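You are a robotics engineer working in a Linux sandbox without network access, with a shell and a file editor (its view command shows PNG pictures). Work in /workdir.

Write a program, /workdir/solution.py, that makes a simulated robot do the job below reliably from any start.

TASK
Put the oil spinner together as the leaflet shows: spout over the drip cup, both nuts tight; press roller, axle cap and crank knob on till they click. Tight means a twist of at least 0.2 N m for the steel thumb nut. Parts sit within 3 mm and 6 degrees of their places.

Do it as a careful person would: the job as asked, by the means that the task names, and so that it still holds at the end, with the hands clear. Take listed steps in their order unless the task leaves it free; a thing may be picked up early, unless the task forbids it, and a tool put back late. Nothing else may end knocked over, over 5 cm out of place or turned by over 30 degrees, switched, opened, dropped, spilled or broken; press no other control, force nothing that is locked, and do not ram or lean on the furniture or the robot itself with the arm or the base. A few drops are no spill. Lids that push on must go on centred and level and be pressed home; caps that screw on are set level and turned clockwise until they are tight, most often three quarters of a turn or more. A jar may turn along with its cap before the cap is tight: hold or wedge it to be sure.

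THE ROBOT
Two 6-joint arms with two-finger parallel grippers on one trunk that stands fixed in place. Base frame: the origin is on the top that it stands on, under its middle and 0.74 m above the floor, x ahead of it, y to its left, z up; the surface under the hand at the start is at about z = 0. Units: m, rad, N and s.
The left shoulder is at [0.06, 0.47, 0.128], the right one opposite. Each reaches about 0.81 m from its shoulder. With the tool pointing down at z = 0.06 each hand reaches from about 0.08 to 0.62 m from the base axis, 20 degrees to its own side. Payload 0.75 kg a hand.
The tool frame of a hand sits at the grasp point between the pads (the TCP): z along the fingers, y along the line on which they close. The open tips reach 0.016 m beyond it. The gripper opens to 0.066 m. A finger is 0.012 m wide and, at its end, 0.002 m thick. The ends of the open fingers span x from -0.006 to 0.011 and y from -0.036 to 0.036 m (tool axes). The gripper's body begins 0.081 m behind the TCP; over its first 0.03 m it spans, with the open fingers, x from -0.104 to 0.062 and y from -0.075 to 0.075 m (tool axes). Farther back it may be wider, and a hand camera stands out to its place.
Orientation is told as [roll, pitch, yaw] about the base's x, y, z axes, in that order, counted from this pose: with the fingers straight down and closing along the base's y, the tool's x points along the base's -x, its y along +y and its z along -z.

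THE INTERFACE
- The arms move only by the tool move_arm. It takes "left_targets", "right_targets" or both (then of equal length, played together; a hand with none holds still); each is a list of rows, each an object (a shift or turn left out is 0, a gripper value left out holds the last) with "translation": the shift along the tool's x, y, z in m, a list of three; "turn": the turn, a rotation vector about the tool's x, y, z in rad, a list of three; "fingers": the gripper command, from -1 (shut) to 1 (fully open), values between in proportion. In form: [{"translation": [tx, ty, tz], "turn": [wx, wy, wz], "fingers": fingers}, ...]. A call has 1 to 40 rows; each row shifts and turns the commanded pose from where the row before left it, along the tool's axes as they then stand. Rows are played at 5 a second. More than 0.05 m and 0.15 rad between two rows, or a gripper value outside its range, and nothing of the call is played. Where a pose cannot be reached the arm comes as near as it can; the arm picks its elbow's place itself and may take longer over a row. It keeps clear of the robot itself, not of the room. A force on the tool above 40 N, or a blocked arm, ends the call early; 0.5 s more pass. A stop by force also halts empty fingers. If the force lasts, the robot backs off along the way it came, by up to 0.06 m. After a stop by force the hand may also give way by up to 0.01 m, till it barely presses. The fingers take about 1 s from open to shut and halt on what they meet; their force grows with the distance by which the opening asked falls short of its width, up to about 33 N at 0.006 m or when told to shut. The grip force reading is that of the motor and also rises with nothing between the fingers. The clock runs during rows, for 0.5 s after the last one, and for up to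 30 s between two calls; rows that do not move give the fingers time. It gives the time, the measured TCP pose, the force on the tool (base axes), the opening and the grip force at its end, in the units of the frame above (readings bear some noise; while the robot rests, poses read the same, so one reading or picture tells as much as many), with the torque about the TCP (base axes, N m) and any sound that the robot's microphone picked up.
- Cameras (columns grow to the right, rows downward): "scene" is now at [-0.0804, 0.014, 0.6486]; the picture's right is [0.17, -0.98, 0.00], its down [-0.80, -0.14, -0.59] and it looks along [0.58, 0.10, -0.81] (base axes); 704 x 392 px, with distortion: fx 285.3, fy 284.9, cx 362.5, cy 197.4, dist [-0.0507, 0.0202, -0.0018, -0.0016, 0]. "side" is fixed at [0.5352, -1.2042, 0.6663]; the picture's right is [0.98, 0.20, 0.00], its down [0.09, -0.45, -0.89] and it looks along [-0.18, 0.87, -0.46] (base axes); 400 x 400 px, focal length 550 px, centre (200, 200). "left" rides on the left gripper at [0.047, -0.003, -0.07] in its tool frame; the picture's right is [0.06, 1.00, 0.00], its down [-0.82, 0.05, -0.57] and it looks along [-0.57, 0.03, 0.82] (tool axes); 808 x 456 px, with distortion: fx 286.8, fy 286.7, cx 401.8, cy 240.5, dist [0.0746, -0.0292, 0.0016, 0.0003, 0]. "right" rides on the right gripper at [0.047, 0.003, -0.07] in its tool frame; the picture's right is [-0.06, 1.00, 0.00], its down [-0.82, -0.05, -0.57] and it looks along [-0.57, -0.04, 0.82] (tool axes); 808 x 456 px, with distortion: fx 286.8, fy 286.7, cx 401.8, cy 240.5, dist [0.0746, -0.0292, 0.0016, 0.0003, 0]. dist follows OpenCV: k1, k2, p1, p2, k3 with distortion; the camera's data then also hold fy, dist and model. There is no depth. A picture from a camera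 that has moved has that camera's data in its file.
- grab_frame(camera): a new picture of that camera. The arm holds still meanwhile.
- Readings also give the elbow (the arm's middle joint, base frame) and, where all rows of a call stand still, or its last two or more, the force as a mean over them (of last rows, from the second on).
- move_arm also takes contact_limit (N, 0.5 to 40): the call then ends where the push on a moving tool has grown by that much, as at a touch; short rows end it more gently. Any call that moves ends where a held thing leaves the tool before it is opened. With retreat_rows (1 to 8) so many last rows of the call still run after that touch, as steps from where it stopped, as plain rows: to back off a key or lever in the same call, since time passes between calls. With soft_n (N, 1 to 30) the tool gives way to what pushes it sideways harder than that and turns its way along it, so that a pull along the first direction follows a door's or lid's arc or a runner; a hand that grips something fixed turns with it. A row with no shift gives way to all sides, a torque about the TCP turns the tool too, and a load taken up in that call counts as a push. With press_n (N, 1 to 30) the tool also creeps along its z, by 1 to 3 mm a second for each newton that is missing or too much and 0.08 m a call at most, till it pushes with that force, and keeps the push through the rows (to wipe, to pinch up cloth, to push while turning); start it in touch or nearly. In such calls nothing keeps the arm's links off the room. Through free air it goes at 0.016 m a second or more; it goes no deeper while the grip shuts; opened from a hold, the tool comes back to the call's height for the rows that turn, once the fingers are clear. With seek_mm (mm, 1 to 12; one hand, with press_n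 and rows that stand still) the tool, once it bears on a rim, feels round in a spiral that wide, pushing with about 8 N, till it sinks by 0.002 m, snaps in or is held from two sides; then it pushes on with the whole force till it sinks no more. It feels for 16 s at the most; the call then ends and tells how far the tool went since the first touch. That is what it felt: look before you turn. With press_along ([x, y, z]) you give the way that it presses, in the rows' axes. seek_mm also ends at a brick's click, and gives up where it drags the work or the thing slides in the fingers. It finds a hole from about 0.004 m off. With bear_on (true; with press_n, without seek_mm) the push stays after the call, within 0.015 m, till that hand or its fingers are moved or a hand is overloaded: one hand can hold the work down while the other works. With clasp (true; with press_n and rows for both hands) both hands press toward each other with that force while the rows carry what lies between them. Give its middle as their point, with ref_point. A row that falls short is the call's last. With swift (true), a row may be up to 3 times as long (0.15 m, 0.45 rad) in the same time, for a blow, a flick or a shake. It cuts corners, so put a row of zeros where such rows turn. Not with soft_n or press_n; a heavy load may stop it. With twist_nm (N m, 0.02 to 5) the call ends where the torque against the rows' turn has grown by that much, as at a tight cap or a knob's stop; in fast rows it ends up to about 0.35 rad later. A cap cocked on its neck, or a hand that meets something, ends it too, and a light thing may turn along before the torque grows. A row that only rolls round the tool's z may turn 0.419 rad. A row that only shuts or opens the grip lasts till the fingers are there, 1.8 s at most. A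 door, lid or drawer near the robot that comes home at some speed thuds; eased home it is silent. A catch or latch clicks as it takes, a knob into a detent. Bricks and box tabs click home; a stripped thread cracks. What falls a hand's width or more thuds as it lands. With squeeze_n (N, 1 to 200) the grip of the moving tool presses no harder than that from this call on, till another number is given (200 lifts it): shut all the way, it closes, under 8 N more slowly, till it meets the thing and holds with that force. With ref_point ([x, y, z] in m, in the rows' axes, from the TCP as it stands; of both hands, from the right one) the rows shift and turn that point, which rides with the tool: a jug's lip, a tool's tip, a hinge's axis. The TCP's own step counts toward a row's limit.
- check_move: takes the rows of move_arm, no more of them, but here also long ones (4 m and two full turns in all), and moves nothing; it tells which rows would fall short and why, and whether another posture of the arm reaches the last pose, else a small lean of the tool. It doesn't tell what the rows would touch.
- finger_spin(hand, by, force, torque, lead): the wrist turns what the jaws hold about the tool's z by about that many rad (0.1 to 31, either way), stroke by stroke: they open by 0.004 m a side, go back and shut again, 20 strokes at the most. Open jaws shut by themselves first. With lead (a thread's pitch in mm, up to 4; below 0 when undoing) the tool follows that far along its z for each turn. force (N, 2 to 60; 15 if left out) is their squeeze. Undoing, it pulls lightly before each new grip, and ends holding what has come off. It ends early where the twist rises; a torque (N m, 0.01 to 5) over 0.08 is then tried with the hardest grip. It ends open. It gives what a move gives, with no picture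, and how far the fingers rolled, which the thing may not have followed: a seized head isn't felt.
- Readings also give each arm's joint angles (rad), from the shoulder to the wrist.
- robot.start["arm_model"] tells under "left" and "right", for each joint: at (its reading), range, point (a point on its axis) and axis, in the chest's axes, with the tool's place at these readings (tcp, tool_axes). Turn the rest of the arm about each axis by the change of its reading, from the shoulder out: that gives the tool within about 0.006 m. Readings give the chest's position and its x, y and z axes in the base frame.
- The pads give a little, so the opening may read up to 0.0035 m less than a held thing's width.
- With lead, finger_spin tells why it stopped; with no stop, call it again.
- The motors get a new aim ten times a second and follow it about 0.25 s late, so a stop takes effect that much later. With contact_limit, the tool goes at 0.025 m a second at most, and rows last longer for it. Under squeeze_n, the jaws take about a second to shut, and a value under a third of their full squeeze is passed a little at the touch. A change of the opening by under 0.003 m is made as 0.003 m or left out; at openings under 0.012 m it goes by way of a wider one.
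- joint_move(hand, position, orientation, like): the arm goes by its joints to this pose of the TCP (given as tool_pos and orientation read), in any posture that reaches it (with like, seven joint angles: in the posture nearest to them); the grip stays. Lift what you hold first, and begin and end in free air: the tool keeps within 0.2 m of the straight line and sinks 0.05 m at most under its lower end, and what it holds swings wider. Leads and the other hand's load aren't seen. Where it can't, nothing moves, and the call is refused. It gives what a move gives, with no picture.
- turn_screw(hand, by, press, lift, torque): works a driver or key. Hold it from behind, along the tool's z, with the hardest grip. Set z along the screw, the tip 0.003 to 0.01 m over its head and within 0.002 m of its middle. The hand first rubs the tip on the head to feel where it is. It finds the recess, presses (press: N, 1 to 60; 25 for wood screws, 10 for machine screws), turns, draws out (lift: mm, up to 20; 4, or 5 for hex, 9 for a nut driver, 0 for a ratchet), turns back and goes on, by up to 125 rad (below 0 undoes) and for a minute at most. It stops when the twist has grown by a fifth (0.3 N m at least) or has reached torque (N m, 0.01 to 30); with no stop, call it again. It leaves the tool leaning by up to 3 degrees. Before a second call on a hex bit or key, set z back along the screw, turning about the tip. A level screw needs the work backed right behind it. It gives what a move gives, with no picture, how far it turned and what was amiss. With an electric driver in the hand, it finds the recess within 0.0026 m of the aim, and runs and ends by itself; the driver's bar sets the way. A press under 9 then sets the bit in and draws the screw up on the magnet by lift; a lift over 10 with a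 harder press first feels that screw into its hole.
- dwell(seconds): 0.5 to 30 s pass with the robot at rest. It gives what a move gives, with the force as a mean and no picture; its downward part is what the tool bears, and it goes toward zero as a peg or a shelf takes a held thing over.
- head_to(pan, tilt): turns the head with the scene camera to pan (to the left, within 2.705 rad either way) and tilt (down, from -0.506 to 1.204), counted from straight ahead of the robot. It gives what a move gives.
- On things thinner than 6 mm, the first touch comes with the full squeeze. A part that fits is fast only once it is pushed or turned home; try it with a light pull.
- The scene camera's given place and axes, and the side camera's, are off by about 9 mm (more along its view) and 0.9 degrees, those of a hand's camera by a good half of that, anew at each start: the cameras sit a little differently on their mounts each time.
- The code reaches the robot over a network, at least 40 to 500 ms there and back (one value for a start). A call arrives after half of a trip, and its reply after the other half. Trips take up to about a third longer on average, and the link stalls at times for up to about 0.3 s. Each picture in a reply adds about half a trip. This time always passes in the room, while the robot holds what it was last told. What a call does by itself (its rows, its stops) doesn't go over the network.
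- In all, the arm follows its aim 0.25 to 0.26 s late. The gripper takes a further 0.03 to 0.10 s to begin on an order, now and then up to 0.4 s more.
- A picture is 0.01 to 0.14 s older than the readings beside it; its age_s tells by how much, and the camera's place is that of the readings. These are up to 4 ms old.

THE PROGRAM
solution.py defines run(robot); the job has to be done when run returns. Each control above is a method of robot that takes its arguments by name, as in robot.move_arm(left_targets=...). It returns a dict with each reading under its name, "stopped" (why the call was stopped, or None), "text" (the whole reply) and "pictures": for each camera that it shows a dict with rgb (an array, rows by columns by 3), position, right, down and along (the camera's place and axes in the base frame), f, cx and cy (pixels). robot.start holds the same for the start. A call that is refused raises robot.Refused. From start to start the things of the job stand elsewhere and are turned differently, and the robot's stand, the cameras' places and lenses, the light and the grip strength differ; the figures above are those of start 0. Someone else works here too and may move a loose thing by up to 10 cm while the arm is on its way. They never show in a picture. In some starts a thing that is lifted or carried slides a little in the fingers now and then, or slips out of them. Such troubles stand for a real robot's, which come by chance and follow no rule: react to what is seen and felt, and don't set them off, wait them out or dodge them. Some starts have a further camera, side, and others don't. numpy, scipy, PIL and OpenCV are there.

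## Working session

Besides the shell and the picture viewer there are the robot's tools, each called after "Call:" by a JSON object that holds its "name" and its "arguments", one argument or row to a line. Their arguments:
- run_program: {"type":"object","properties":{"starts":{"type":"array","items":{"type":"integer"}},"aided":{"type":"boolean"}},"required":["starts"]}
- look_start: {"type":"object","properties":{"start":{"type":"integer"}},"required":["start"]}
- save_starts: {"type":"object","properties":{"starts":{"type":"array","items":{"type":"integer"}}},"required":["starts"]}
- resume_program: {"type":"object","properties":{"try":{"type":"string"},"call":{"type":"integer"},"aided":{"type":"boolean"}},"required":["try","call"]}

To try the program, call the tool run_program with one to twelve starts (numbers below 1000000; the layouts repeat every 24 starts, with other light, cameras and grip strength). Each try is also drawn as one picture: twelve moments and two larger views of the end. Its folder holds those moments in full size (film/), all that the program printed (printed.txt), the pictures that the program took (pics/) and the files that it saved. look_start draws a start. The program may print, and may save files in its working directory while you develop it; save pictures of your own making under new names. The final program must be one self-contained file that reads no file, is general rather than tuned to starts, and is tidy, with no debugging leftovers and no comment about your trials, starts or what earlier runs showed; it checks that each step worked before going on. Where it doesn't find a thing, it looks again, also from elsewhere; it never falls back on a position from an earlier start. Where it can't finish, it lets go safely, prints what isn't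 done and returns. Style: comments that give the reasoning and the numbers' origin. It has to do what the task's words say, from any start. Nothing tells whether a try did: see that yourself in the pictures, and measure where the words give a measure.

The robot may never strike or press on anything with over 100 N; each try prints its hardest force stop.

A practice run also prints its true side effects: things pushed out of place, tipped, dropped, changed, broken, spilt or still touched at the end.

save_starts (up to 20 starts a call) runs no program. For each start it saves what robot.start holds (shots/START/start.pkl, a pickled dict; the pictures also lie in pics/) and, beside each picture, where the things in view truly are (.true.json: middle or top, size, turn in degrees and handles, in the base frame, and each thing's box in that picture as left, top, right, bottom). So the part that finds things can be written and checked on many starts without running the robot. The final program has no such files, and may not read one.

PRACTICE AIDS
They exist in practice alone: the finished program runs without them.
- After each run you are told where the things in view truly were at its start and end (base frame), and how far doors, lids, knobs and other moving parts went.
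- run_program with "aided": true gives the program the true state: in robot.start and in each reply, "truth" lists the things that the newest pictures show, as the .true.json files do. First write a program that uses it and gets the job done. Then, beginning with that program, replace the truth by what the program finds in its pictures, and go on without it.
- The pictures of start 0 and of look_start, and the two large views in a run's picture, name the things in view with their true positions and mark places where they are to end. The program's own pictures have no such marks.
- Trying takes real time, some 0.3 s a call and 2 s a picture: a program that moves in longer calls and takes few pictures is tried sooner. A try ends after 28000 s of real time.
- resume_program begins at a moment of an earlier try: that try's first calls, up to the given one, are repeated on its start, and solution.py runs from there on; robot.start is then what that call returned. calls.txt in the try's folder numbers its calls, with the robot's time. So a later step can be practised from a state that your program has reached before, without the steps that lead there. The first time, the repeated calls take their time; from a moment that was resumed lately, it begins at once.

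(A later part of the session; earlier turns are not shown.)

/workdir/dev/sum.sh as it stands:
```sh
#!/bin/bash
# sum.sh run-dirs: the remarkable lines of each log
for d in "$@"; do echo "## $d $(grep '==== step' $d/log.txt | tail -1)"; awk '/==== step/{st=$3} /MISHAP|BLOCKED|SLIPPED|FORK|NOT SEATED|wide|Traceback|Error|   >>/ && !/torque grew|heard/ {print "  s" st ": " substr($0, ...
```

```bash
cd /workdir; cat src/c_vision.py src/d_find.py; cat dev/z_job.py dev/z_note.py dev/off.py
```

```text
# ---------------------------------------------------------------- pictures

# The outline of a finger as the hand's camera sees it (tool frame, mm, y outwards from the pad), fitted to
# pictures at several openings: its far edge, its tip and its near edge.
FINGER_EDGES = np.array([[(-3.6, 0.5, 9.3), (-21.2, 5.4, -38.8)],
                         [(9.3, 0.0, 14.8), (3.3, 0.0, 14.75)],
                         [(15.3, 17.7, -21.3), (7.6, 0.5, 17.4)]])

# Brightness and two colour differences.
OPPONENTS = np.float32([[1 / 3, 1, 0.5], [1 / 3, -1, 0.5], [1 / 3, 0, -1]])


def finger_edges(opening, side):
    return (FINGER_EDGES + [0, opening / MM / 2, 0]) * [1, side, 1]


class View:
    """One picture. pose is the camera's frame in the room; a hand's camera also has a mount and fingers in view."""

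    def __init__(self, picture, opening=None):
        self.rgb = cv2.GaussianBlur(picture["rgb"].astype(np.float32), (0, 0), 0.7)
        self.tones = np.sqrt(self.rgb + 10) @ OPPONENTS    # the root evens out the grain of dark and light places
        self.size = np.array(self.rgb.shape[1::-1])
        self.focal = np.array([picture["f"], picture.get("fy", picture["f"])])
        self.centre = np.array([picture["cx"], picture["cy"]])
        self.distortion = picture.get("dist", np.zeros(5))
        axes = Rotation.from_matrix(np.column_stack([picture["right"], picture["down"], picture["along"]]))
        self.read = self.pose = frame(axes.as_matrix(), picture["position"])
        self.opening, self.mount = opening, None

    @cached_property
    def tint(self):
        """Logs of brightness, of red to green and of blue to green, counted from those of the bare table."""
        logs = np.log(self.rgb + 4) @ np.float32([[1 / 3, 1, 0], [1 / 3, -1, -1], [1 / 3, 0, 1]])
        points = apply(inv(self.pose), np.column_stack(grid(span(0.03, 0.6, 0.01), span(-0.55, 0.6, 0.01), [0])))
        samples = np.vstack([self.sample(logs, self.project(points[self.shows(points)])), (np.log(120), 0, 0)])
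        return logs - np.median(samples[length(samples[:, 1:]) < 0.28], axis=0).astype(np.float32)    # it is grey

    def project(self, points):
        """Pixels of points in the camera's frame."""
        depth = np.maximum(points[..., Z], MM)
        x, y = np.clip(points[..., X] / depth, -2.2, 2.2), np.clip(points[..., Y] / depth, -1.4, 1.4)
        k1, k2, p1, p2, k3 = self.distortion
        r2 = np.minimum(x * x + y * y, 3.2)    # beyond the picture's corners the polynomial would fold back
        gain = 1 + r2 * (k1 + r2 * (k2 + r2 * k3))
        return self.centre + self.focal * np.stack([x * gain + 2 * p1 * x * y + p2 * (r2 + 2 * x * x),
                                                    y * gain + p1 * (r2 + 2 * y * y) + 2 * p2 * x * y], -1)

    def shows(self, points):
        """Which points (camera's frame) lie within the picture and not behind the fingers."""
        pixels = self.project(points)
        seen = (points[..., Z] > 0.02) & (pixels > 5).all(-1) & (pixels < self.size - 6).all(-1)
        if self.mount is not None:
            rays = unit(points @ self.mount[:3, :3].T)
            for side in (-1, 1):
                edges = finger_edges(self.opening, side) * MM - self.mount[:3, 3]
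                normals = unit(np.cross(edges[:, 0], edges[:, 1]))
                normals *= np.sign(normals @ edges[[2, 0, 0], [0, 1, 1]].T).diagonal()[:, None]
                seen &= (rays @ normals.T < -0.012).any(-1)    # 0.012 rad is some three pixels
            # The fingers' roots come into view from the sides as they shut.
            wide = (self.opening / 2 + 7 * MM) / (19 * MM)
            seen &= (rays[..., X] > -0.42 * rays[..., Z]) | (abs(rays[..., Y]) < wide * rays[..., Z])
        return seen

    def sample(self, image, pixels):
        flat = pixels.reshape(-1, 2).astype(np.float32)
        padded = np.resize(flat, (len(flat) // 1024 + 1, 1024, 2))    # remap takes 32767 rows or columns at most
        values = cv2.remap(image, padded, None, cv2.INTER_LINEAR, borderMode=cv2.BORDER_REPLICATE)
        return values.reshape((-1,) + image.shape[2:])[:len(flat)].reshape(pixels.shape[:-1] + image.shape[2:])

    def density(self, pose):
        """Points per metre of outline that make one every 2.5 pixels."""
        return 0.4 * self.focal[0] / max(length(self.pose[:3, 3] - pose[:3, 3]), 0.08)

    def outline(self, body, pose, others=None):
        """The body's edges that show: points (room), their pixels and the edges' normals in the picture."""
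        eye = self.pose[:3, 3]
        points, tangents = body.outline(apply(inv(pose), eye), self.density(pose))
        points, tangents = apply(pose, points), tangents @ pose[:3, :3].T
        seen = self.shows(apply(inv(self.pose), points))
        if others is not None:
            seen[seen] = ~others.hides(eye, points[seen])
        return points[seen], *self.trace(points[seen], tangents[seen])

    def trace(self, points, tangents):
        """The pixels of points on edges (room), and the edges' normals in the picture."""
        pixels, ahead = self.project(apply(inv(self.pose), np.array([points, points + 1e-4 * tangents])))
        return pixels, unit(ahead - pixels)[:, ::-1] * (1, -1)

    def edges_near(self, pixels, normals, reach):
        """How far along each normal the likeliest edge lies (pixels), and how strong it is (0 to 1)."""
        steps = np.arange(-reach - 1, reach + 1.01, 0.5)
        across = pixels[:, None] + steps[:, None] * normals[:, None]
        along = np.c_[-normals[:, Y], normals[:, X]][:, None]
        profile = sum(self.sample(self.tones, across + k * along) for k in (-1, 0, 1)) / 3
        slope = length(profile[:, 4:] - profile[:, :-4])
        before, here, after, steps = slope[:, :-2], slope[:, 1:-1], slope[:, 2:], steps[3:-3]
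        peak = (here > before) & (here >= after) & (here > 0.25)    # the grain stays under 0.25
        merit = peak * np.sqrt(np.minimum(here, 2.5)) * np.exp(-0.5 * (steps / (0.6 * reach)) ** 2)
        best = np.arange(len(pixels)), merit.argmax(1)
        summit = 0.25 * (before - after)[best] / np.minimum((before + after - 2 * here)[best], -1e-6)
        return np.where(peak[best], steps[best[1]] + summit, 0), peak[best] * np.minimum(here[best] / 1.5, 1)

    def best_motion(self, body, pose, motions, others=None, image=None, blur=1.0):
        """The pose after that one of the motions (room) which brings the body's outline onto the most contrast."""
        points, _, normals = self.outline(body, pose, others)
        if len(points) < 6:
            return pose
        keep = slice(None, None, len(points) // 200 + 1)
        points, offset = points[keep], 1.5 * blur * normals[keep]
        image = cv2.GaussianBlur(self.tones if image is None else image, (0, 0), blur)
        merit = []
        for some in np.array_split(motions, len(motions) // 1000 + 1):
            pixels = self.project(apply(inv(self.pose) @ some, points))
            change = self.sample(image, pixels + offset) - self.sample(image, pixels - offset)
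            merit.append(np.minimum(length(change.reshape(change.shape[:2] + (-1,))), 1.5).mean(1))
        return motions[np.concatenate(merit).argmax()] @ pose


@dataclass
class Fit:
    pose: np.ndarray
    support: float        # the share of the outline that lies on an edge of the picture
    count: int            # the points of the outline that show
    weight: np.ndarray    # 6 x 6, how firmly the picture holds the pose (inverse covariance)


def fit(views, body, pose, spread, others=None, reach=6, expected=None, pivot=None):
    """Moves the body until its outline lies on the edges in the pictures.

    spread (three turns in degrees, three shifts in mm, in the pivot's frame) tells how far it may be from the
    expected pose; reach is how many pixels its outline may be off at first.
    """
    expected = pose if expected is None else expected
    pivot = shift(*expected[:3, 3]) if pivot is None else pivot
    prior = np.diag(1 / (np.array(spread) * np.repeat([DEG, MM], 3)) ** 2)
    for reach in [r for r in (12, 9, 6, 4) if r <= reach] + [3, 2, 2]:
        rates, gaps, strengths = [], [], []
        for view in views:
            points, pixels, normals = view.outline(body, pose, others)
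            gap, strength = view.edges_near(pixels, normals, reach)
            seen = inv(view.pose)
            pull = np.column_stack([((view.project(apply(seen, points + 1e-5 * axis)) - pixels) * normals).sum(1)
                                    for axis in pivot[:3, :3].T]) / 1e-5
            rates.append(np.c_[np.cross(apply(inv(pivot), points), pull), pull])
            gaps.append(gap)
            strengths.append(strength)
        rate, gap, strength = np.vstack(rates), np.concatenate(gaps), np.concatenate(strengths)
        if len(gap) < 6:
            return Fit(expected, 0.0, 0, np.zeros((6, 6)))
        strayed, step = step_of(inv(pivot) @ pose @ inv(expected) @ pivot), np.zeros(6)
        for _ in range(5):
            # Points on another edge count for little; neighbours err alike, so each is trusted to a pixel only.
            trust = strength / (1 + ((gap - rate @ step) / (0.17 * reach)) ** 2)
            weight = rate.T @ (trust[:, None] * rate)
            step = np.linalg.solve(weight + prior, rate.T @ (trust * gap) - prior @ strayed)
        pose = pivot @ nudge(step) @ inv(pivot) @ pose
    return Fit(pose, np.mean((abs(gap - rate @ step) < 0.7) & (strength > 0)), len(gap), weight)


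# ---------------------------------------------------------------- finding things

# The bounds of each colour's tint (see View.tint), from pictures of the parts in many lights.
COLOURS = {"green": [(-1.2, -0.6, -0.5), (0.3, -0.15, -0.08)], "blue": [(-1.2, -0.6, 0.15), (0.3, -0.1, 0.8)],
           "red": [(-1.2, 0.68, -0.35), (0.3, 1.6, 0.1)], "orange": [(-1.2, 0.33, -1.2), (0.3, 0.75, -0.25)],
           "tan": [(-0.7, 0.08, -0.5), (0.6, 0.32, -0.14)], "yellow": [(-1.4, 0.05, -3), (0.3, 0.4, -0.5)],
           "black": [(-3, -0.06, -0.06), (-0.55, 0.06, 0.06)], "white": [(0, -0.05, -0.08), (0.9, 0.06, 0.05)],
           "steel": [(-0.65, -0.05, -0.05), (0.4, 0.05, 0.05)]}

# The table is mapped from straight above, at the heights where the parts have their top edges.
CELL = 2 * MM
MAP_X, MAP_Y = np.arange(-0.02, 0.72, CELL), np.arange(-0.62, 0.68, CELL)
MAP_LEVELS = np.array([12, 26, 42, 80]) * MM
CONVINCING = 0.3    # the merit from which a thing counts as seen
LENIENT = 3.5       # how much more the colour of a thing that is expected may differ: shadows and reflections


@dataclass(eq=False)
class Thing:
    part: Part
    pose: np.ndarray         # in the room while it is loose, in the tool's frame while held, else in the base's
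    merit: float = 1.0       # how well the pictures bear it out, from 0 to 1
    oriented: bool = True    # false until its mark has been seen

    @property
    def middle(self):
        return apply(self.pose, (0, 0, self.part.height / 2))

    @property
    def lean(self):
        return round(lean_of(self.pose) / LYING) * LYING


def likeness(tint, colour, slack=1.0):
    low, high = np.float32(COLOURS[colour])
    beyond = np.maximum(np.maximum(low - tint, tint - high), 0)
    return np.exp(-((beyond / np.float32([0.15, 0.05, 0.05]) / slack) ** 2).sum(-1))


class Map:
    """The views' tints, projected onto one level and blended; near and steep views count most."""

    def __init__(self, views, level, screen=None):
        points = np.column_stack(grid(MAP_X[::4], MAP_Y[::4], [level]))
        fine = np.stack(np.meshgrid(np.arange(len(MAP_Y)) / 4, np.arange(len(MAP_X)) / 4), -1).astype(np.float32)
        total, weights = 0, 1e-3
        for view in views:
            eye, local = view.pose[:3, 3], apply(inv(view.pose), points)
            weight = view.shows(local) * ((eye[Z] - level) / length(local) ** 2) ** 3
            if screen:
                weight[weight > 0] *= ~screen.hides(eye, points[weight > 0])
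            coarse = np.c_[view.project(local), weight].reshape(len(MAP_X[::4]), -1, 3).astype(np.float32)
            coarse[..., 2] = cv2.erode(coarse[..., 2], np.ones((3, 3)))
            coarse = cv2.remap(coarse, fine, None, cv2.INTER_LINEAR, borderMode=cv2.BORDER_REPLICATE)
            total = total + coarse[..., 2:] * cv2.remap(view.tint, coarse[..., :2].copy(), None, cv2.INTER_LINEAR)
            weights = weights + coarse[..., 2:]
        self.tint = total / weights

    @cached_property
    def edges(self):
        """The products of the slopes, scaled so that a clear edge gives 1 across itself and 0 along itself."""
        x, y = np.gradient(self.tint, axis=(0, 1))
        products = np.array([(x * x).sum(-1), 2 * (x * y).sum(-1), (y * y).sum(-1)])
        return products / (products[0] + products[2] + 0.04 ** 2)

    @staticmethod
    def mean_over(image, points, weights=1.0):
        """For each cell, the mean of the image over the points laid out round that cell."""
        cells = np.round(points[:, :2] / CELL).astype(int)
        half = abs(cells).max()
        kernel = np.zeros((2 * half + 1, 2 * half + 1), np.float32)
        np.add.at(kernel, tuple((cells + half).T), weights / len(points))
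        return cv2.filter2D(image, -1, kernel, borderType=cv2.BORDER_CONSTANT)

    def filled(self, face, colour, poses):
        """For each cell, how much of the face has the colour in the best of the poses, and which pose that is."""
        coloured = likeness(self.tint, colour)
        scores = [self.mean_over(coloured, apply(pose, face)) for pose in poses]
        return np.max(scores, 0), np.argmax(scores, 0)

    def outlined(self, body):
        """For each cell, how much of the upright body's outline lies along edges."""
        points, tangents = body.outline(np.array([0, 0, 9.0]), 2 / CELL)
        x, y, _ = tangents.T
        return sum(self.mean_over(image, points, weights) for image, weights in zip(self.edges, (y * y, -x * y, x * x)))


def peaks(scores, count):
    """The highest cells that lie 20 mm apart, if they come near the best: their indices and their shifts."""
    scores = cv2.GaussianBlur(scores, (0, 0), 1)
    scores = scores * (scores >= cv2.dilate(scores, np.ones((21, 21))))
    cells = [np.unravel_index(k, scores.shape) for k in np.argsort(-scores, None)[:count]]
    return [(cell, shift(MAP_X[cell[0]], MAP_Y[cell[1]])) for cell in cells if scores[cell] > max(0.6 * scores.max(), 0.1)]


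def nearest_views(views, point, count):
    """The views that show the point largest and from most nearly above."""
    views = [view for view in views if view.shows(apply(inv(view.pose), [point]))[0]]
    return sorted(views, key=lambda view: length(view.pose[:3, 3] - point) ** 2 / (view.pose[Z, 3] - point[Z]))[:count]


def merit_of(view, part, found, others, slack):
    """How far a fit is borne out by edges and colour, from 0 to 1; it is less where little of the part shows."""
    eye, face = view.pose[:3, 3], apply(found.pose, part.face)
    face = apply(inv(view.pose), face[~others.joined([(part.body, found.pose)]).hides(eye, face)])
    colours = likeness(view.sample(view.tint, view.project(face[view.shows(face)])), part.colour, slack)
    whole = len(part.body.outline(apply(inv(found.pose), eye), view.density(found.pose))[0])
    return found.support * colours.sum() / (len(colours) + 1) * min(found.count / min(0.6 * whole, 60), 1)


def weigh(view, thing, others, doubt, slack=LENIENT):
    """The thing as one view shows it, when its place on the table is known to within doubt (mm)."""
    part = thing.part
    has_heading = part is BAR or thing.lean == LYING
    yaws = span(-1, 1, 0.34) * (4 if part is BAR else 12) * DEG if has_heading else [0]
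    x, y, yaw = grid(*[span(-doubt, doubt, doubt / 6) * MM] * 2, yaws)
    pose = view.best_motion(part.body, thing.pose, about(thing.middle, shift(x, y) @ spin(Z, yaw)), others)
    found = fit([view], part.body, pose, (0.01, 0.01, 5 if has_heading else 0.01, 4, 4, 0.2), others, reach=4)
    return Thing(part, found.pose, merit_of(view, part, found, others, slack), thing.oriented)


def mark_outlines(thing, mark, turns, eye, density, others):
    """What the eye would see of the thing's mark after each of the turns: points, tangents, the turn's number."""
    part, found = thing.part, []
    for number, pose in enumerate(thing.pose @ turns):
        points, tangents = mark.outline(apply(inv(pose), eye), density)
        found.append(np.c_[apply(pose, points), tangents @ pose[:3, :3].T, np.full(len(points), number)])
    found = np.vstack(found)
    found = found[~others.joined([(part.body, thing.pose)]).hides(eye, found[:, :3])]
    return found[:, :3], found[:, 3:6], found[:, 6].astype(int)


def orient(thing, views, others):
    """Turns the thing so that its mark lies where the views show it. Gives the turns that are still open.

    Each view votes for a turn where the mark would lie on edges, and against it where it would lie on none.
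    """
    part, votes, sights = thing.part, [np.zeros(len(thing.part.turns))], [None]
    for view in views:
        seen = weigh(view, thing, others, 3)
        if seen.merit > CONVINCING:
            density = view.density(seen.pose)
            points, tangents, numbers = mark_outlines(seen, part.mark, part.turns, view.pose[:3, 3], density, others)
            shown = view.shows(apply(inv(view.pose), points))
            pixels, normals = view.trace(points[shown], tangents[shown])
            change = length(view.sample(view.tones, pixels + 1.5 * normals) - view.sample(view.tones, pixels - 1.5 * normals))
            whole = len(part.mark.outline(np.array([0, 0, -1.0]), density)[0])
            votes.append(np.bincount(numbers[shown], np.minimum(change, 1.5) - 0.7, len(part.turns)) / whole)
            sights.append((view, seen))
    scores = np.sum(votes, 0)
    best = scores.argmax()
    turns = inv(part.turns[best]) @ part.turns
    rivals = (length(step_of(turns)[:, :3]) > 25 * DEG) & (scores > scores[best] - 0.25)
    thing.pose, thing.oriented = thing.pose @ part.turns[best], not rivals.any()
    note("orient", part.name, np.array(votes)[1:, best], scores[length(step_of(turns)[:, :3]) > 25 * DEG].max())
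    clearest = sights[np.array(votes)[:, best].argmax()]
    if thing.oriented and clearest and part.turns is ANY_YAW:
        view, seen = clearest
        thing.pose = fit([view], part.body, seen.pose @ part.turns[best], (0.01, 0.01, 2, 1, 1, 0.5), others, reach=3).pose
    return np.vstack([EYE[None], turns[rivals]])


def overlap(one, other):
    """Whether two things would be in the same place."""
    plans = [cKDTree(apply(thing.pose, thing.part.body.cloud)[:, :2]) for thing in (one, other)]
    return min(plans[0].query(other.middle[:2])[0], plans[1].query(one.middle[:2])[0]) < 9 * MM


def find(parts, views, known, screen, tumbled=False):
    """Things for as many of the parts as the views show, apart from the known bodies (body, pose).

    Colour and outline on the map propose places; fitting the part to the best views of each decides.
    """
    maps, others, proposals = {}, Body().joined(known), []
    taken = cKDTree(np.vstack([apply(pose, body.cloud) for body, pose in known]))
    free = taken.query(np.column_stack(grid(MAP_X[::2], MAP_Y[::2], [0.012])), distance_upper_bound=8 * MM)[0] > 1
    free = cv2.resize(free.reshape(len(MAP_X[::2]), -1).astype(np.float32), (len(MAP_Y), len(MAP_X)))
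    for part in dict.fromkeys(parts):
        for lean in part.rests[:2 if tumbled else 1]:
            yaws = np.arange(0, 180, 7.5 if part is BAR else 20) if part is BAR or lean == LYING else np.zeros(1)
            poses = spin(Z, yaws * DEG) @ part.resting(lean)
            level = abs(MAP_LEVELS - apply(poses[0], part.face)[:, Z].max() + 3 * MM).argmin()
            if level not in maps:
                maps[level] = Map(views, MAP_LEVELS[level], screen)
            scores, which = maps[level].filled(part.face, part.colour, poses)
            if len(poses) == 1:
                scores *= maps[level].outlined(part.body)
            for cell, place in peaks(scores * free, 5):
                thing = Thing(part, place @ poses[which[cell]], oriented=part.mark is None)
                seen = sorted((weigh(view, thing, others, 7, 1) for view in nearest_views(views, thing.middle, 3)),
                              key=lambda thing: -thing.merit)
                if seen:
                    seen[0].merit = np.mean([thing.merit for thing in seen[:2]])
                    proposals.append(seen[0])
    found, wanted = [], list(parts)
    for thing in sorted(proposals, key=lambda thing: -thing.merit):
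        if thing.merit > CONVINCING and thing.part in wanted and not any(overlap(thing, other) for other in found):
            wanted.remove(thing.part)
            found.append(thing)
    return found


def find_base(view, body):
    """The best fit of the base, with what is fitted to it, to a green plate in the view."""
    poses, plate = spin(Z, np.arange(0, 360, 10) * DEG), Body(BASE.shapes[0][0]).surface(6 * MM)
    scores, which = Map([view], 12 * MM).filled(plate, "green", poses)
    x, y, yaw = grid(*[span(-18, 18, 3) * MM] * 2, span(-9, 9, 1.5) * DEG)
    fits = [Fit(EYE, 0.0, 0, EYE)]
    for cell, place in peaks(scores, 2):
        middle = apply(place @ poses[which[cell]], plate.mean(0))
        for turn in HEADINGS[::6]:    # the plate's plan alone hardly tells its sides apart
            pose = about(middle, spin(Z, turn)) @ place @ poses[which[cell]]
            pose = view.best_motion(body, pose, about(middle, shift(x, y) @ spin(Z, yaw)), blur=1.5)
            fits.append(fit([view], body, pose, (0.7, 0.7, 5, 15, 15, 8), reach=6))
    note("base fits", np.array([f.support for f in fits]))
    return max(fits, key=lambda found: found.support)


def find_leaflet(view):
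    """The leaflet, which faces the robot: the place of its sheet that is bright inside and has the table before it."""
    x, y = grid(span(0.3, 0.66, 0.004), span(-0.3, 0.3, 0.006))
    along, across = grid(span(4, 304, 20) * MM, span(-204, 204, 34) * MM)
    inside = apply(LEAFLET.shapes[0][1], np.c_[along, across, 0 * along])
    border = inside[(along < 5 * MM) | ((abs(across) > 200 * MM) & (along < 0.09))]
    outside = border + np.where(border[:, :1] < 5 * MM, (-10 * MM, 0, -8 * MM), np.sign(border * (0, 1, 0)) * 14 * MM)
    light = [view.sample(view.tint[..., 0], view.project(apply(inv(view.pose) @ shift(x, y), points))) for points in (border, outside)]
    best = np.clip(light[0] - light[1], -0.3, 0.3).mean(1).argmax()
    return shift(x[best], y[best])


import os
WATCH=[None];SHOWN=[0];CALLS=[0];JOB=[None]
def show(view,items,scale=1.5):
    im=cv2.resize(view.rgb.clip(0,255).astype(np.uint8)[...,::-1],None,fx=scale,fy=scale,interpolation=cv2.INTER_CUBIC)
    for k,(body,pose) in enumerate(items):
        others=Body().joined([it for j,it in enumerate(items) if j!=k])
        for p in view.outline(body,pose,others)[1]:
            u,v=np.round((p+0.5)*scale-0.5).astype(int);im[v,u]=[(0,0,255),(255,255,0),(255,0,255)][k%3]
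    cv2.imwrite(f'v{CALLS[0]:04d}_{SHOWN[0]:03d}.jpg',im,[1,90]);note(f'      [v{CALLS[0]:04d}_{SHOWN[0]:03d}]');SHOWN[0]+=1
class Spy:
    def __init__(s,robot): s.r=robot;s.start=robot.start;s.Refused=robot.Refused;s.truth={}
    def __getattr__(s,name):
        f=getattr(s.r,name)
        def g(**k):
            r=f(**k);CALLS[0]+=1
            s.last=r
            extra=[l for l in r['text'].split('\n') if l and 'joints allow' not in l and not l.startswith(('time_s','left_','right_','chest','head ','stops so far'))]
            if extra and name!='grab_frame': note('   >>',CALLS[0],name,' | '.join(extra).replace('; the commanded pose is now the measured one','')[:300])
            b=JOB[0]
            if name=='grab_frame' and WATCH[0] and b:
                for t in r.get('truth',[]):
                    if t['name']=='spinner base': s.base=t
                for t in r.get('truth',[]):
                    if NAMES.get(t['name']) is WATCH[0] and hasattr(s,'base'):
                        B=shift(*s.base['centre'][:2])@spin(Z,s.base['yaw']*DEG)@shift(y=0.041)
                        c=apply(inv(B),t['centre']);txt=''
                        for a in b.arms:
                            if a.held:
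                                e=apply(b.base,c)-apply(a.pose@a.held.pose,(0,0,a.held.part.height/2))
                                if length(e)<0.03: txt=f' inhand err {e/MM}'
                        if length(c[:2])<0.14 or txt: note('      T',c/MM,'tilt',t['tilt'],'yaw',t['yaw']-s.base['yaw'],t['foot_top_z'],'B',s.base['centre'][:2],s.base['yaw'],txt)
            return r
        return g
class P(pickle.Pickler):
    def persistent_id(s,o):
        if isinstance(o,type) and o.__name__ in ('Job','Arm','Link','Thing','Load'): return ('cls',o.__name__)
        if isinstance(o,Part): return ('part',o.name)
        if isinstance(o,Step): return ('step',STEPS.index(o))
        if isinstance(o,Spy): return ('robot',0)
def save(b,k):
    P(open(f'state{k:02d}.pkl','wb')).dump(dict(k=k,calls=CALLS[0],job=b));note('==== step',k,'call',CALLS[0],'time',b.link.reply['time_s'],'cpu',time.process_time())
def restore(robot,f):
    class U(pickle.Unpickler):
        def persistent_load(s,i): return {'cls':lambda:globals()[i[1]],'part':lambda:{p.name:p for p in NAMES.values()}[i[1]],'step':lambda:STEPS[i[1]],'robot':lambda:robot}[i[0]]()
    st=U(open(f,'rb')).load();CALLS[0]=st['calls']
    return st['job'],st['k']
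def run(robot):
    robot=Spy(robot)
    try:
        if RESUME:
            b,first=restore(robot,RESUME);b.link.call('dwell',seconds=0.5);JOB[0]=b
        else:
            b=JOB[0]=Job(robot);first=0
            b.persist(b.survey,[s.part for s in STEPS]);note('surveyed',b.link.reply['time_s'],'cpu',time.process_time())
            b.persist(b.make_way)
        for k in range(first,LAST):
            save(b,k);WATCH[0]=STEPS[k].part
            b.persist(b.do,STEPS[k])
        save(b,LAST)
        b.go_home();robot.grab_frame(camera='scene')
    except Exception:
        note(traceback.format_exc());print(traceback.format_exc()[-300:])
import pickle,time,traceback
np.set_printoptions(precision=2,suppress=True,linewidth=200)
LOGF=[]
def note(*a):
    if not LOGF: LOGF.append(open('log.txt','w'))
    print(*[f'{x:.2f}' if isinstance(x,(float,np.floating)) else x for x in a],flush=True,file=LOGF[0])
NAMES={'drip cup':CUP,'bearing bush':BUSH,'spinner drum':DRUM,'spinner basket':BASKET,'spinner lid':LID,'spacer sleeve':SLEEVE,'bridge bar':BAR,'hand wheel':WHEEL,'steel thumb nut':NUT,'drive roller':ROLLER,'axle cap':CAP,'crank knob':KNOB}
def layout(ts):
    things=[];base=leaf=None
    for t in ts:
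        P=shift(*t['centre'][:2])@spin(Z,t['yaw']*DEG)
        if t['name']=='spinner base': base=P@shift(y=0.041)
        elif 'leaflet' in t['name']: leaf=P@spin(Z,90*DEG)@shift(-0.0965)
        elif t['name'] in NAMES:
            p=NAMES[t['name']]
            if p is DRUM: P=P@shift(y=0.013)
            things.append(Thing(p,P@p.resting(LYING if p is KNOB else UPRIGHT)))
    return base,leaf,things

import sys as _sys,types as _types
if __name__ not in _sys.modules or _sys.modules[__name__].__dict__ is not globals():
    class _M(_types.ModuleType):
        def __getattr__(s,n): return globals()[n]
    _sys.modules[__name__]=_M(__name__)
"""Offline helpers: load a run's state and pictures."""
import sys,json,glob,re,os,pickle;sys.path.insert(0,'/workdir')
os.chdir('/tmp')
import solution as S
from solution import *
U6=np.repeat([DEG,MM],3)
def load(f):
    d=json.load(open(f[:-4]+'.json'));d['rgb']=cv2.imread(f)[...,::-1].copy();return d
class R:
    start={};Refused=Exception
def state(run,k): return S.restore(R(),f'/workdir/runs/{run}/state{k:02d}.pkl')[0]
def pics(run):
    """grab_frame call number -> file"""
    calls=[int(l.split()[0]) for l in open(f'/workdir/runs/{run}/calls.txt') if 'grab_frame' in l]
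    fs=sorted((f for f in glob.glob(f'/workdir/runs/{run}/pics/*.png') if not f.split('/')[-1].startswith('000')),key=lambda f:int(f.split('/')[-1].split('_')[0]))
    assert len(calls)==len(fs),(len(calls),len(fs))
    return dict(zip(calls,fs))
def view_of(job,f,opening):
    arm=job.arms[0 if 'left' in f.split('/')[-1] else 1]
    v=View(load(f),opening);v.angles=angles_for(inv(arm.shoulder)@v.read@inv(arm.read_mount))[0];arm.place_view(v);return v
def draw(view,items,scale=2,gamma=0.7):
    im=cv2.resize(((view.rgb.clip(0,255)/255)**gamma*255).astype(np.uint8)[...,::-1],None,fx=scale,fy=scale,interpolation=cv2.INTER_CUBIC)
    for k,(body,pose,*o) in enumerate(items):
        for q in view.outline(body,pose,*o)[1]:
            cv2.circle(im,tuple(np.round((q+.5)*scale-.5).astype(int).tolist()),1,[(0,0,255),(0,255,0),(255,0,255)][k%3],-1)
    return im
```

```bash
cd /workdir; sed -i 's/NOT SEATED|wide/NOT SEATED|BASE MOVED|wide/' dev/sum.sh; cp -r src /tmp/src_027; dev/sum.sh runs/027_start*; grep -n "wring\|==== step" runs/027_start0/log.txt | cut -c1-150
```

```text
## runs/027_start0 ==== step 13 call 635 time 1078.00 cpu 125.90
  s0: SLIPPED
  s3: MISHAP the basket is no longer where it was
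  s4:    wide 0.53 0.54 [-0.39 -1.35  0.1  -0.23  0.06  0.59]
  s4: SLIPPED
  s8: SLIPPED
  s9: BASE MOVED 2.41
  s10: BLOCKED
  s10: BLOCKED
  s10: BLOCKED
  s11: BLOCKED
  s11: BLOCKED
  s12:    wide 0.52 0.71 [ 0.22 15.58 -0.13 -0.18 -0.   -0.59]
  s12: SLIPPED
  s12: MISHAP the axle cap has turned in the fingers
  s12: BLOCKED
  s12: BLOCKED
  s12: BLOCKED
  s12: BLOCKED
  s12: BLOCKED
  s12: BLOCKED
  s12: MISHAP the axle cap does not go onto its pin
  s12: SLIPPED
  s13: MISHAP cannot tell which way the crank knob faces
  s13: MISHAP cannot tell which way the crank knob faces
  s13: MISHAP cannot tell which way the crank knob faces
  s13: MISHAP cannot tell which way the crank knob faces
  s13: MISHAP cannot tell which way the crank knob faces
  s13: MISHAP cannot tell which way the crank knob faces
  s13: MISHAP cannot tell which way the crank knob faces
  s13: Traceback (most recent call last):
## runs/027_start10 ==== step 4 call 187 time 365.30 cpu 80.01
  s0: BLOCKED
  s0: SLIPPED
  s0: MISHAP the bearing bush has turned in the fingers
  s2: SLIPPED
  s3:    wide 0.56 0.79 [-0.07 -0.24  0.04  1.43 -0.07  3.23]
  s3: SLIPPED
  s4:    >> 196 move_arm stopped in row 22 (left hand): the held thing left the tool
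  s4: MISHAP stopped in row 22 (left hand): the held thing left the tool; the commanded pose is now the measured one
  s4: MISHAP the lid is nowhere to be seen
  s4: MISHAP the lid is nowhere to be seen
  s4: MISHAP the lid is nowhere to be seen
  s4: MISHAP the lid is nowhere to be seen
  s4: MISHAP the lid is nowhere to be seen
  s4: MISHAP the lid is nowhere to be seen
  s4: Traceback (most recent call last):
## runs/027_start5 ==== step 7 call 246 time 476.40 cpu 93.45
  s4:    wide 0.36 0.60 [ -0.83 -22.33  -0.17  -0.3    0.01   0.37]
  s4: SLIPPED
  s4: MISHAP the lid has turned in the fingers
  s4:    wide 0.27 0.59 [-0.    0.63  0.    0.82 -0.03  4.38]
  s4: SLIPPED
  s7: MISHAP no place to put the bridge bar down
  s7: MISHAP no place to put the bridge bar down
  s7: MISHAP no place to put the bridge bar down
  s7: MISHAP no place to put the bridge bar down
  s7: MISHAP no place to put the bridge bar down
  s7: MISHAP no place to put the bridge bar down
  s7: MISHAP no place to put the bridge bar down
  s7: Traceback (most recent call last):
## runs/027_start9 ==== step 7 call 236 time 444.20 cpu 85.27
  s0:    wide 0.58 0.62 [ 0.63  4.48 -0.09  0.93 -0.   -2.18]
  s0:    wide 0.64 0.67 [ 0.64  4.54 -0.09  0.88 -0.01 -2.06]
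  s2: SLIPPED
  s5: BLOCKED
  s7: MISHAP no place to put the bridge bar down
  s7: MISHAP no place to put the bridge bar down
  s7: MISHAP no place to put the bridge bar down
  s7: MISHAP no place to put the bridge bar down
  s7: MISHAP no place to put the bridge bar down
  s7: MISHAP no place to put the bridge bar down
  s7: MISHAP no place to put the bridge bar down
  s7: Traceback (most recent call last):
74:==== step 0 call 68 time 126.80 cpu 55.24
103:==== step 1 call 88 time 182.80 cpu 56.86
130:==== step 2 call 107 time 208.70 cpu 58.83
170:==== step 3 call 139 time 277.80 cpu 70.73
209:==== step 4 call 172 time 329.10 cpu 83.09
242:==== step 5 call 192 time 362.10 cpu 90.31
270:==== step 6 call 209 time 386.10 cpu 92.20
304:==== step 7 call 227 time 412.10 cpu 94.02
334:==== step 8 call 249 time 440.50 cpu 96.70
398:   wring 0.04 0.21 [-0.13, -0.29, 0.26] [-2.7, 1.5, -9.0] [ 0.04 -0.75 -2.37] 24.40
399:   wring 0.12 0.31 [0.0, -0.09, 0.36] [-0.3, -1.4, -4.8] [-0.21 -0.62 -2.57] 24.40
410:==== step 9 call 349 time 651.20 cpu 105.25
465:   wring 0.05 0.28 [0.13, -0.19, 0.33] [-8.0, -12.2, -15.9] [-0.2  -0.51 -6.84] 24.40
475:==== step 10 call 425 time 797.90 cpu 108.52
529:==== step 11 call 466 time 851.40 cpu 111.58
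581:==== step 12 call 512 time 904.50 cpu 114.35
712:==== step 13 call 635 time 1078.00 cpu 125.90
```

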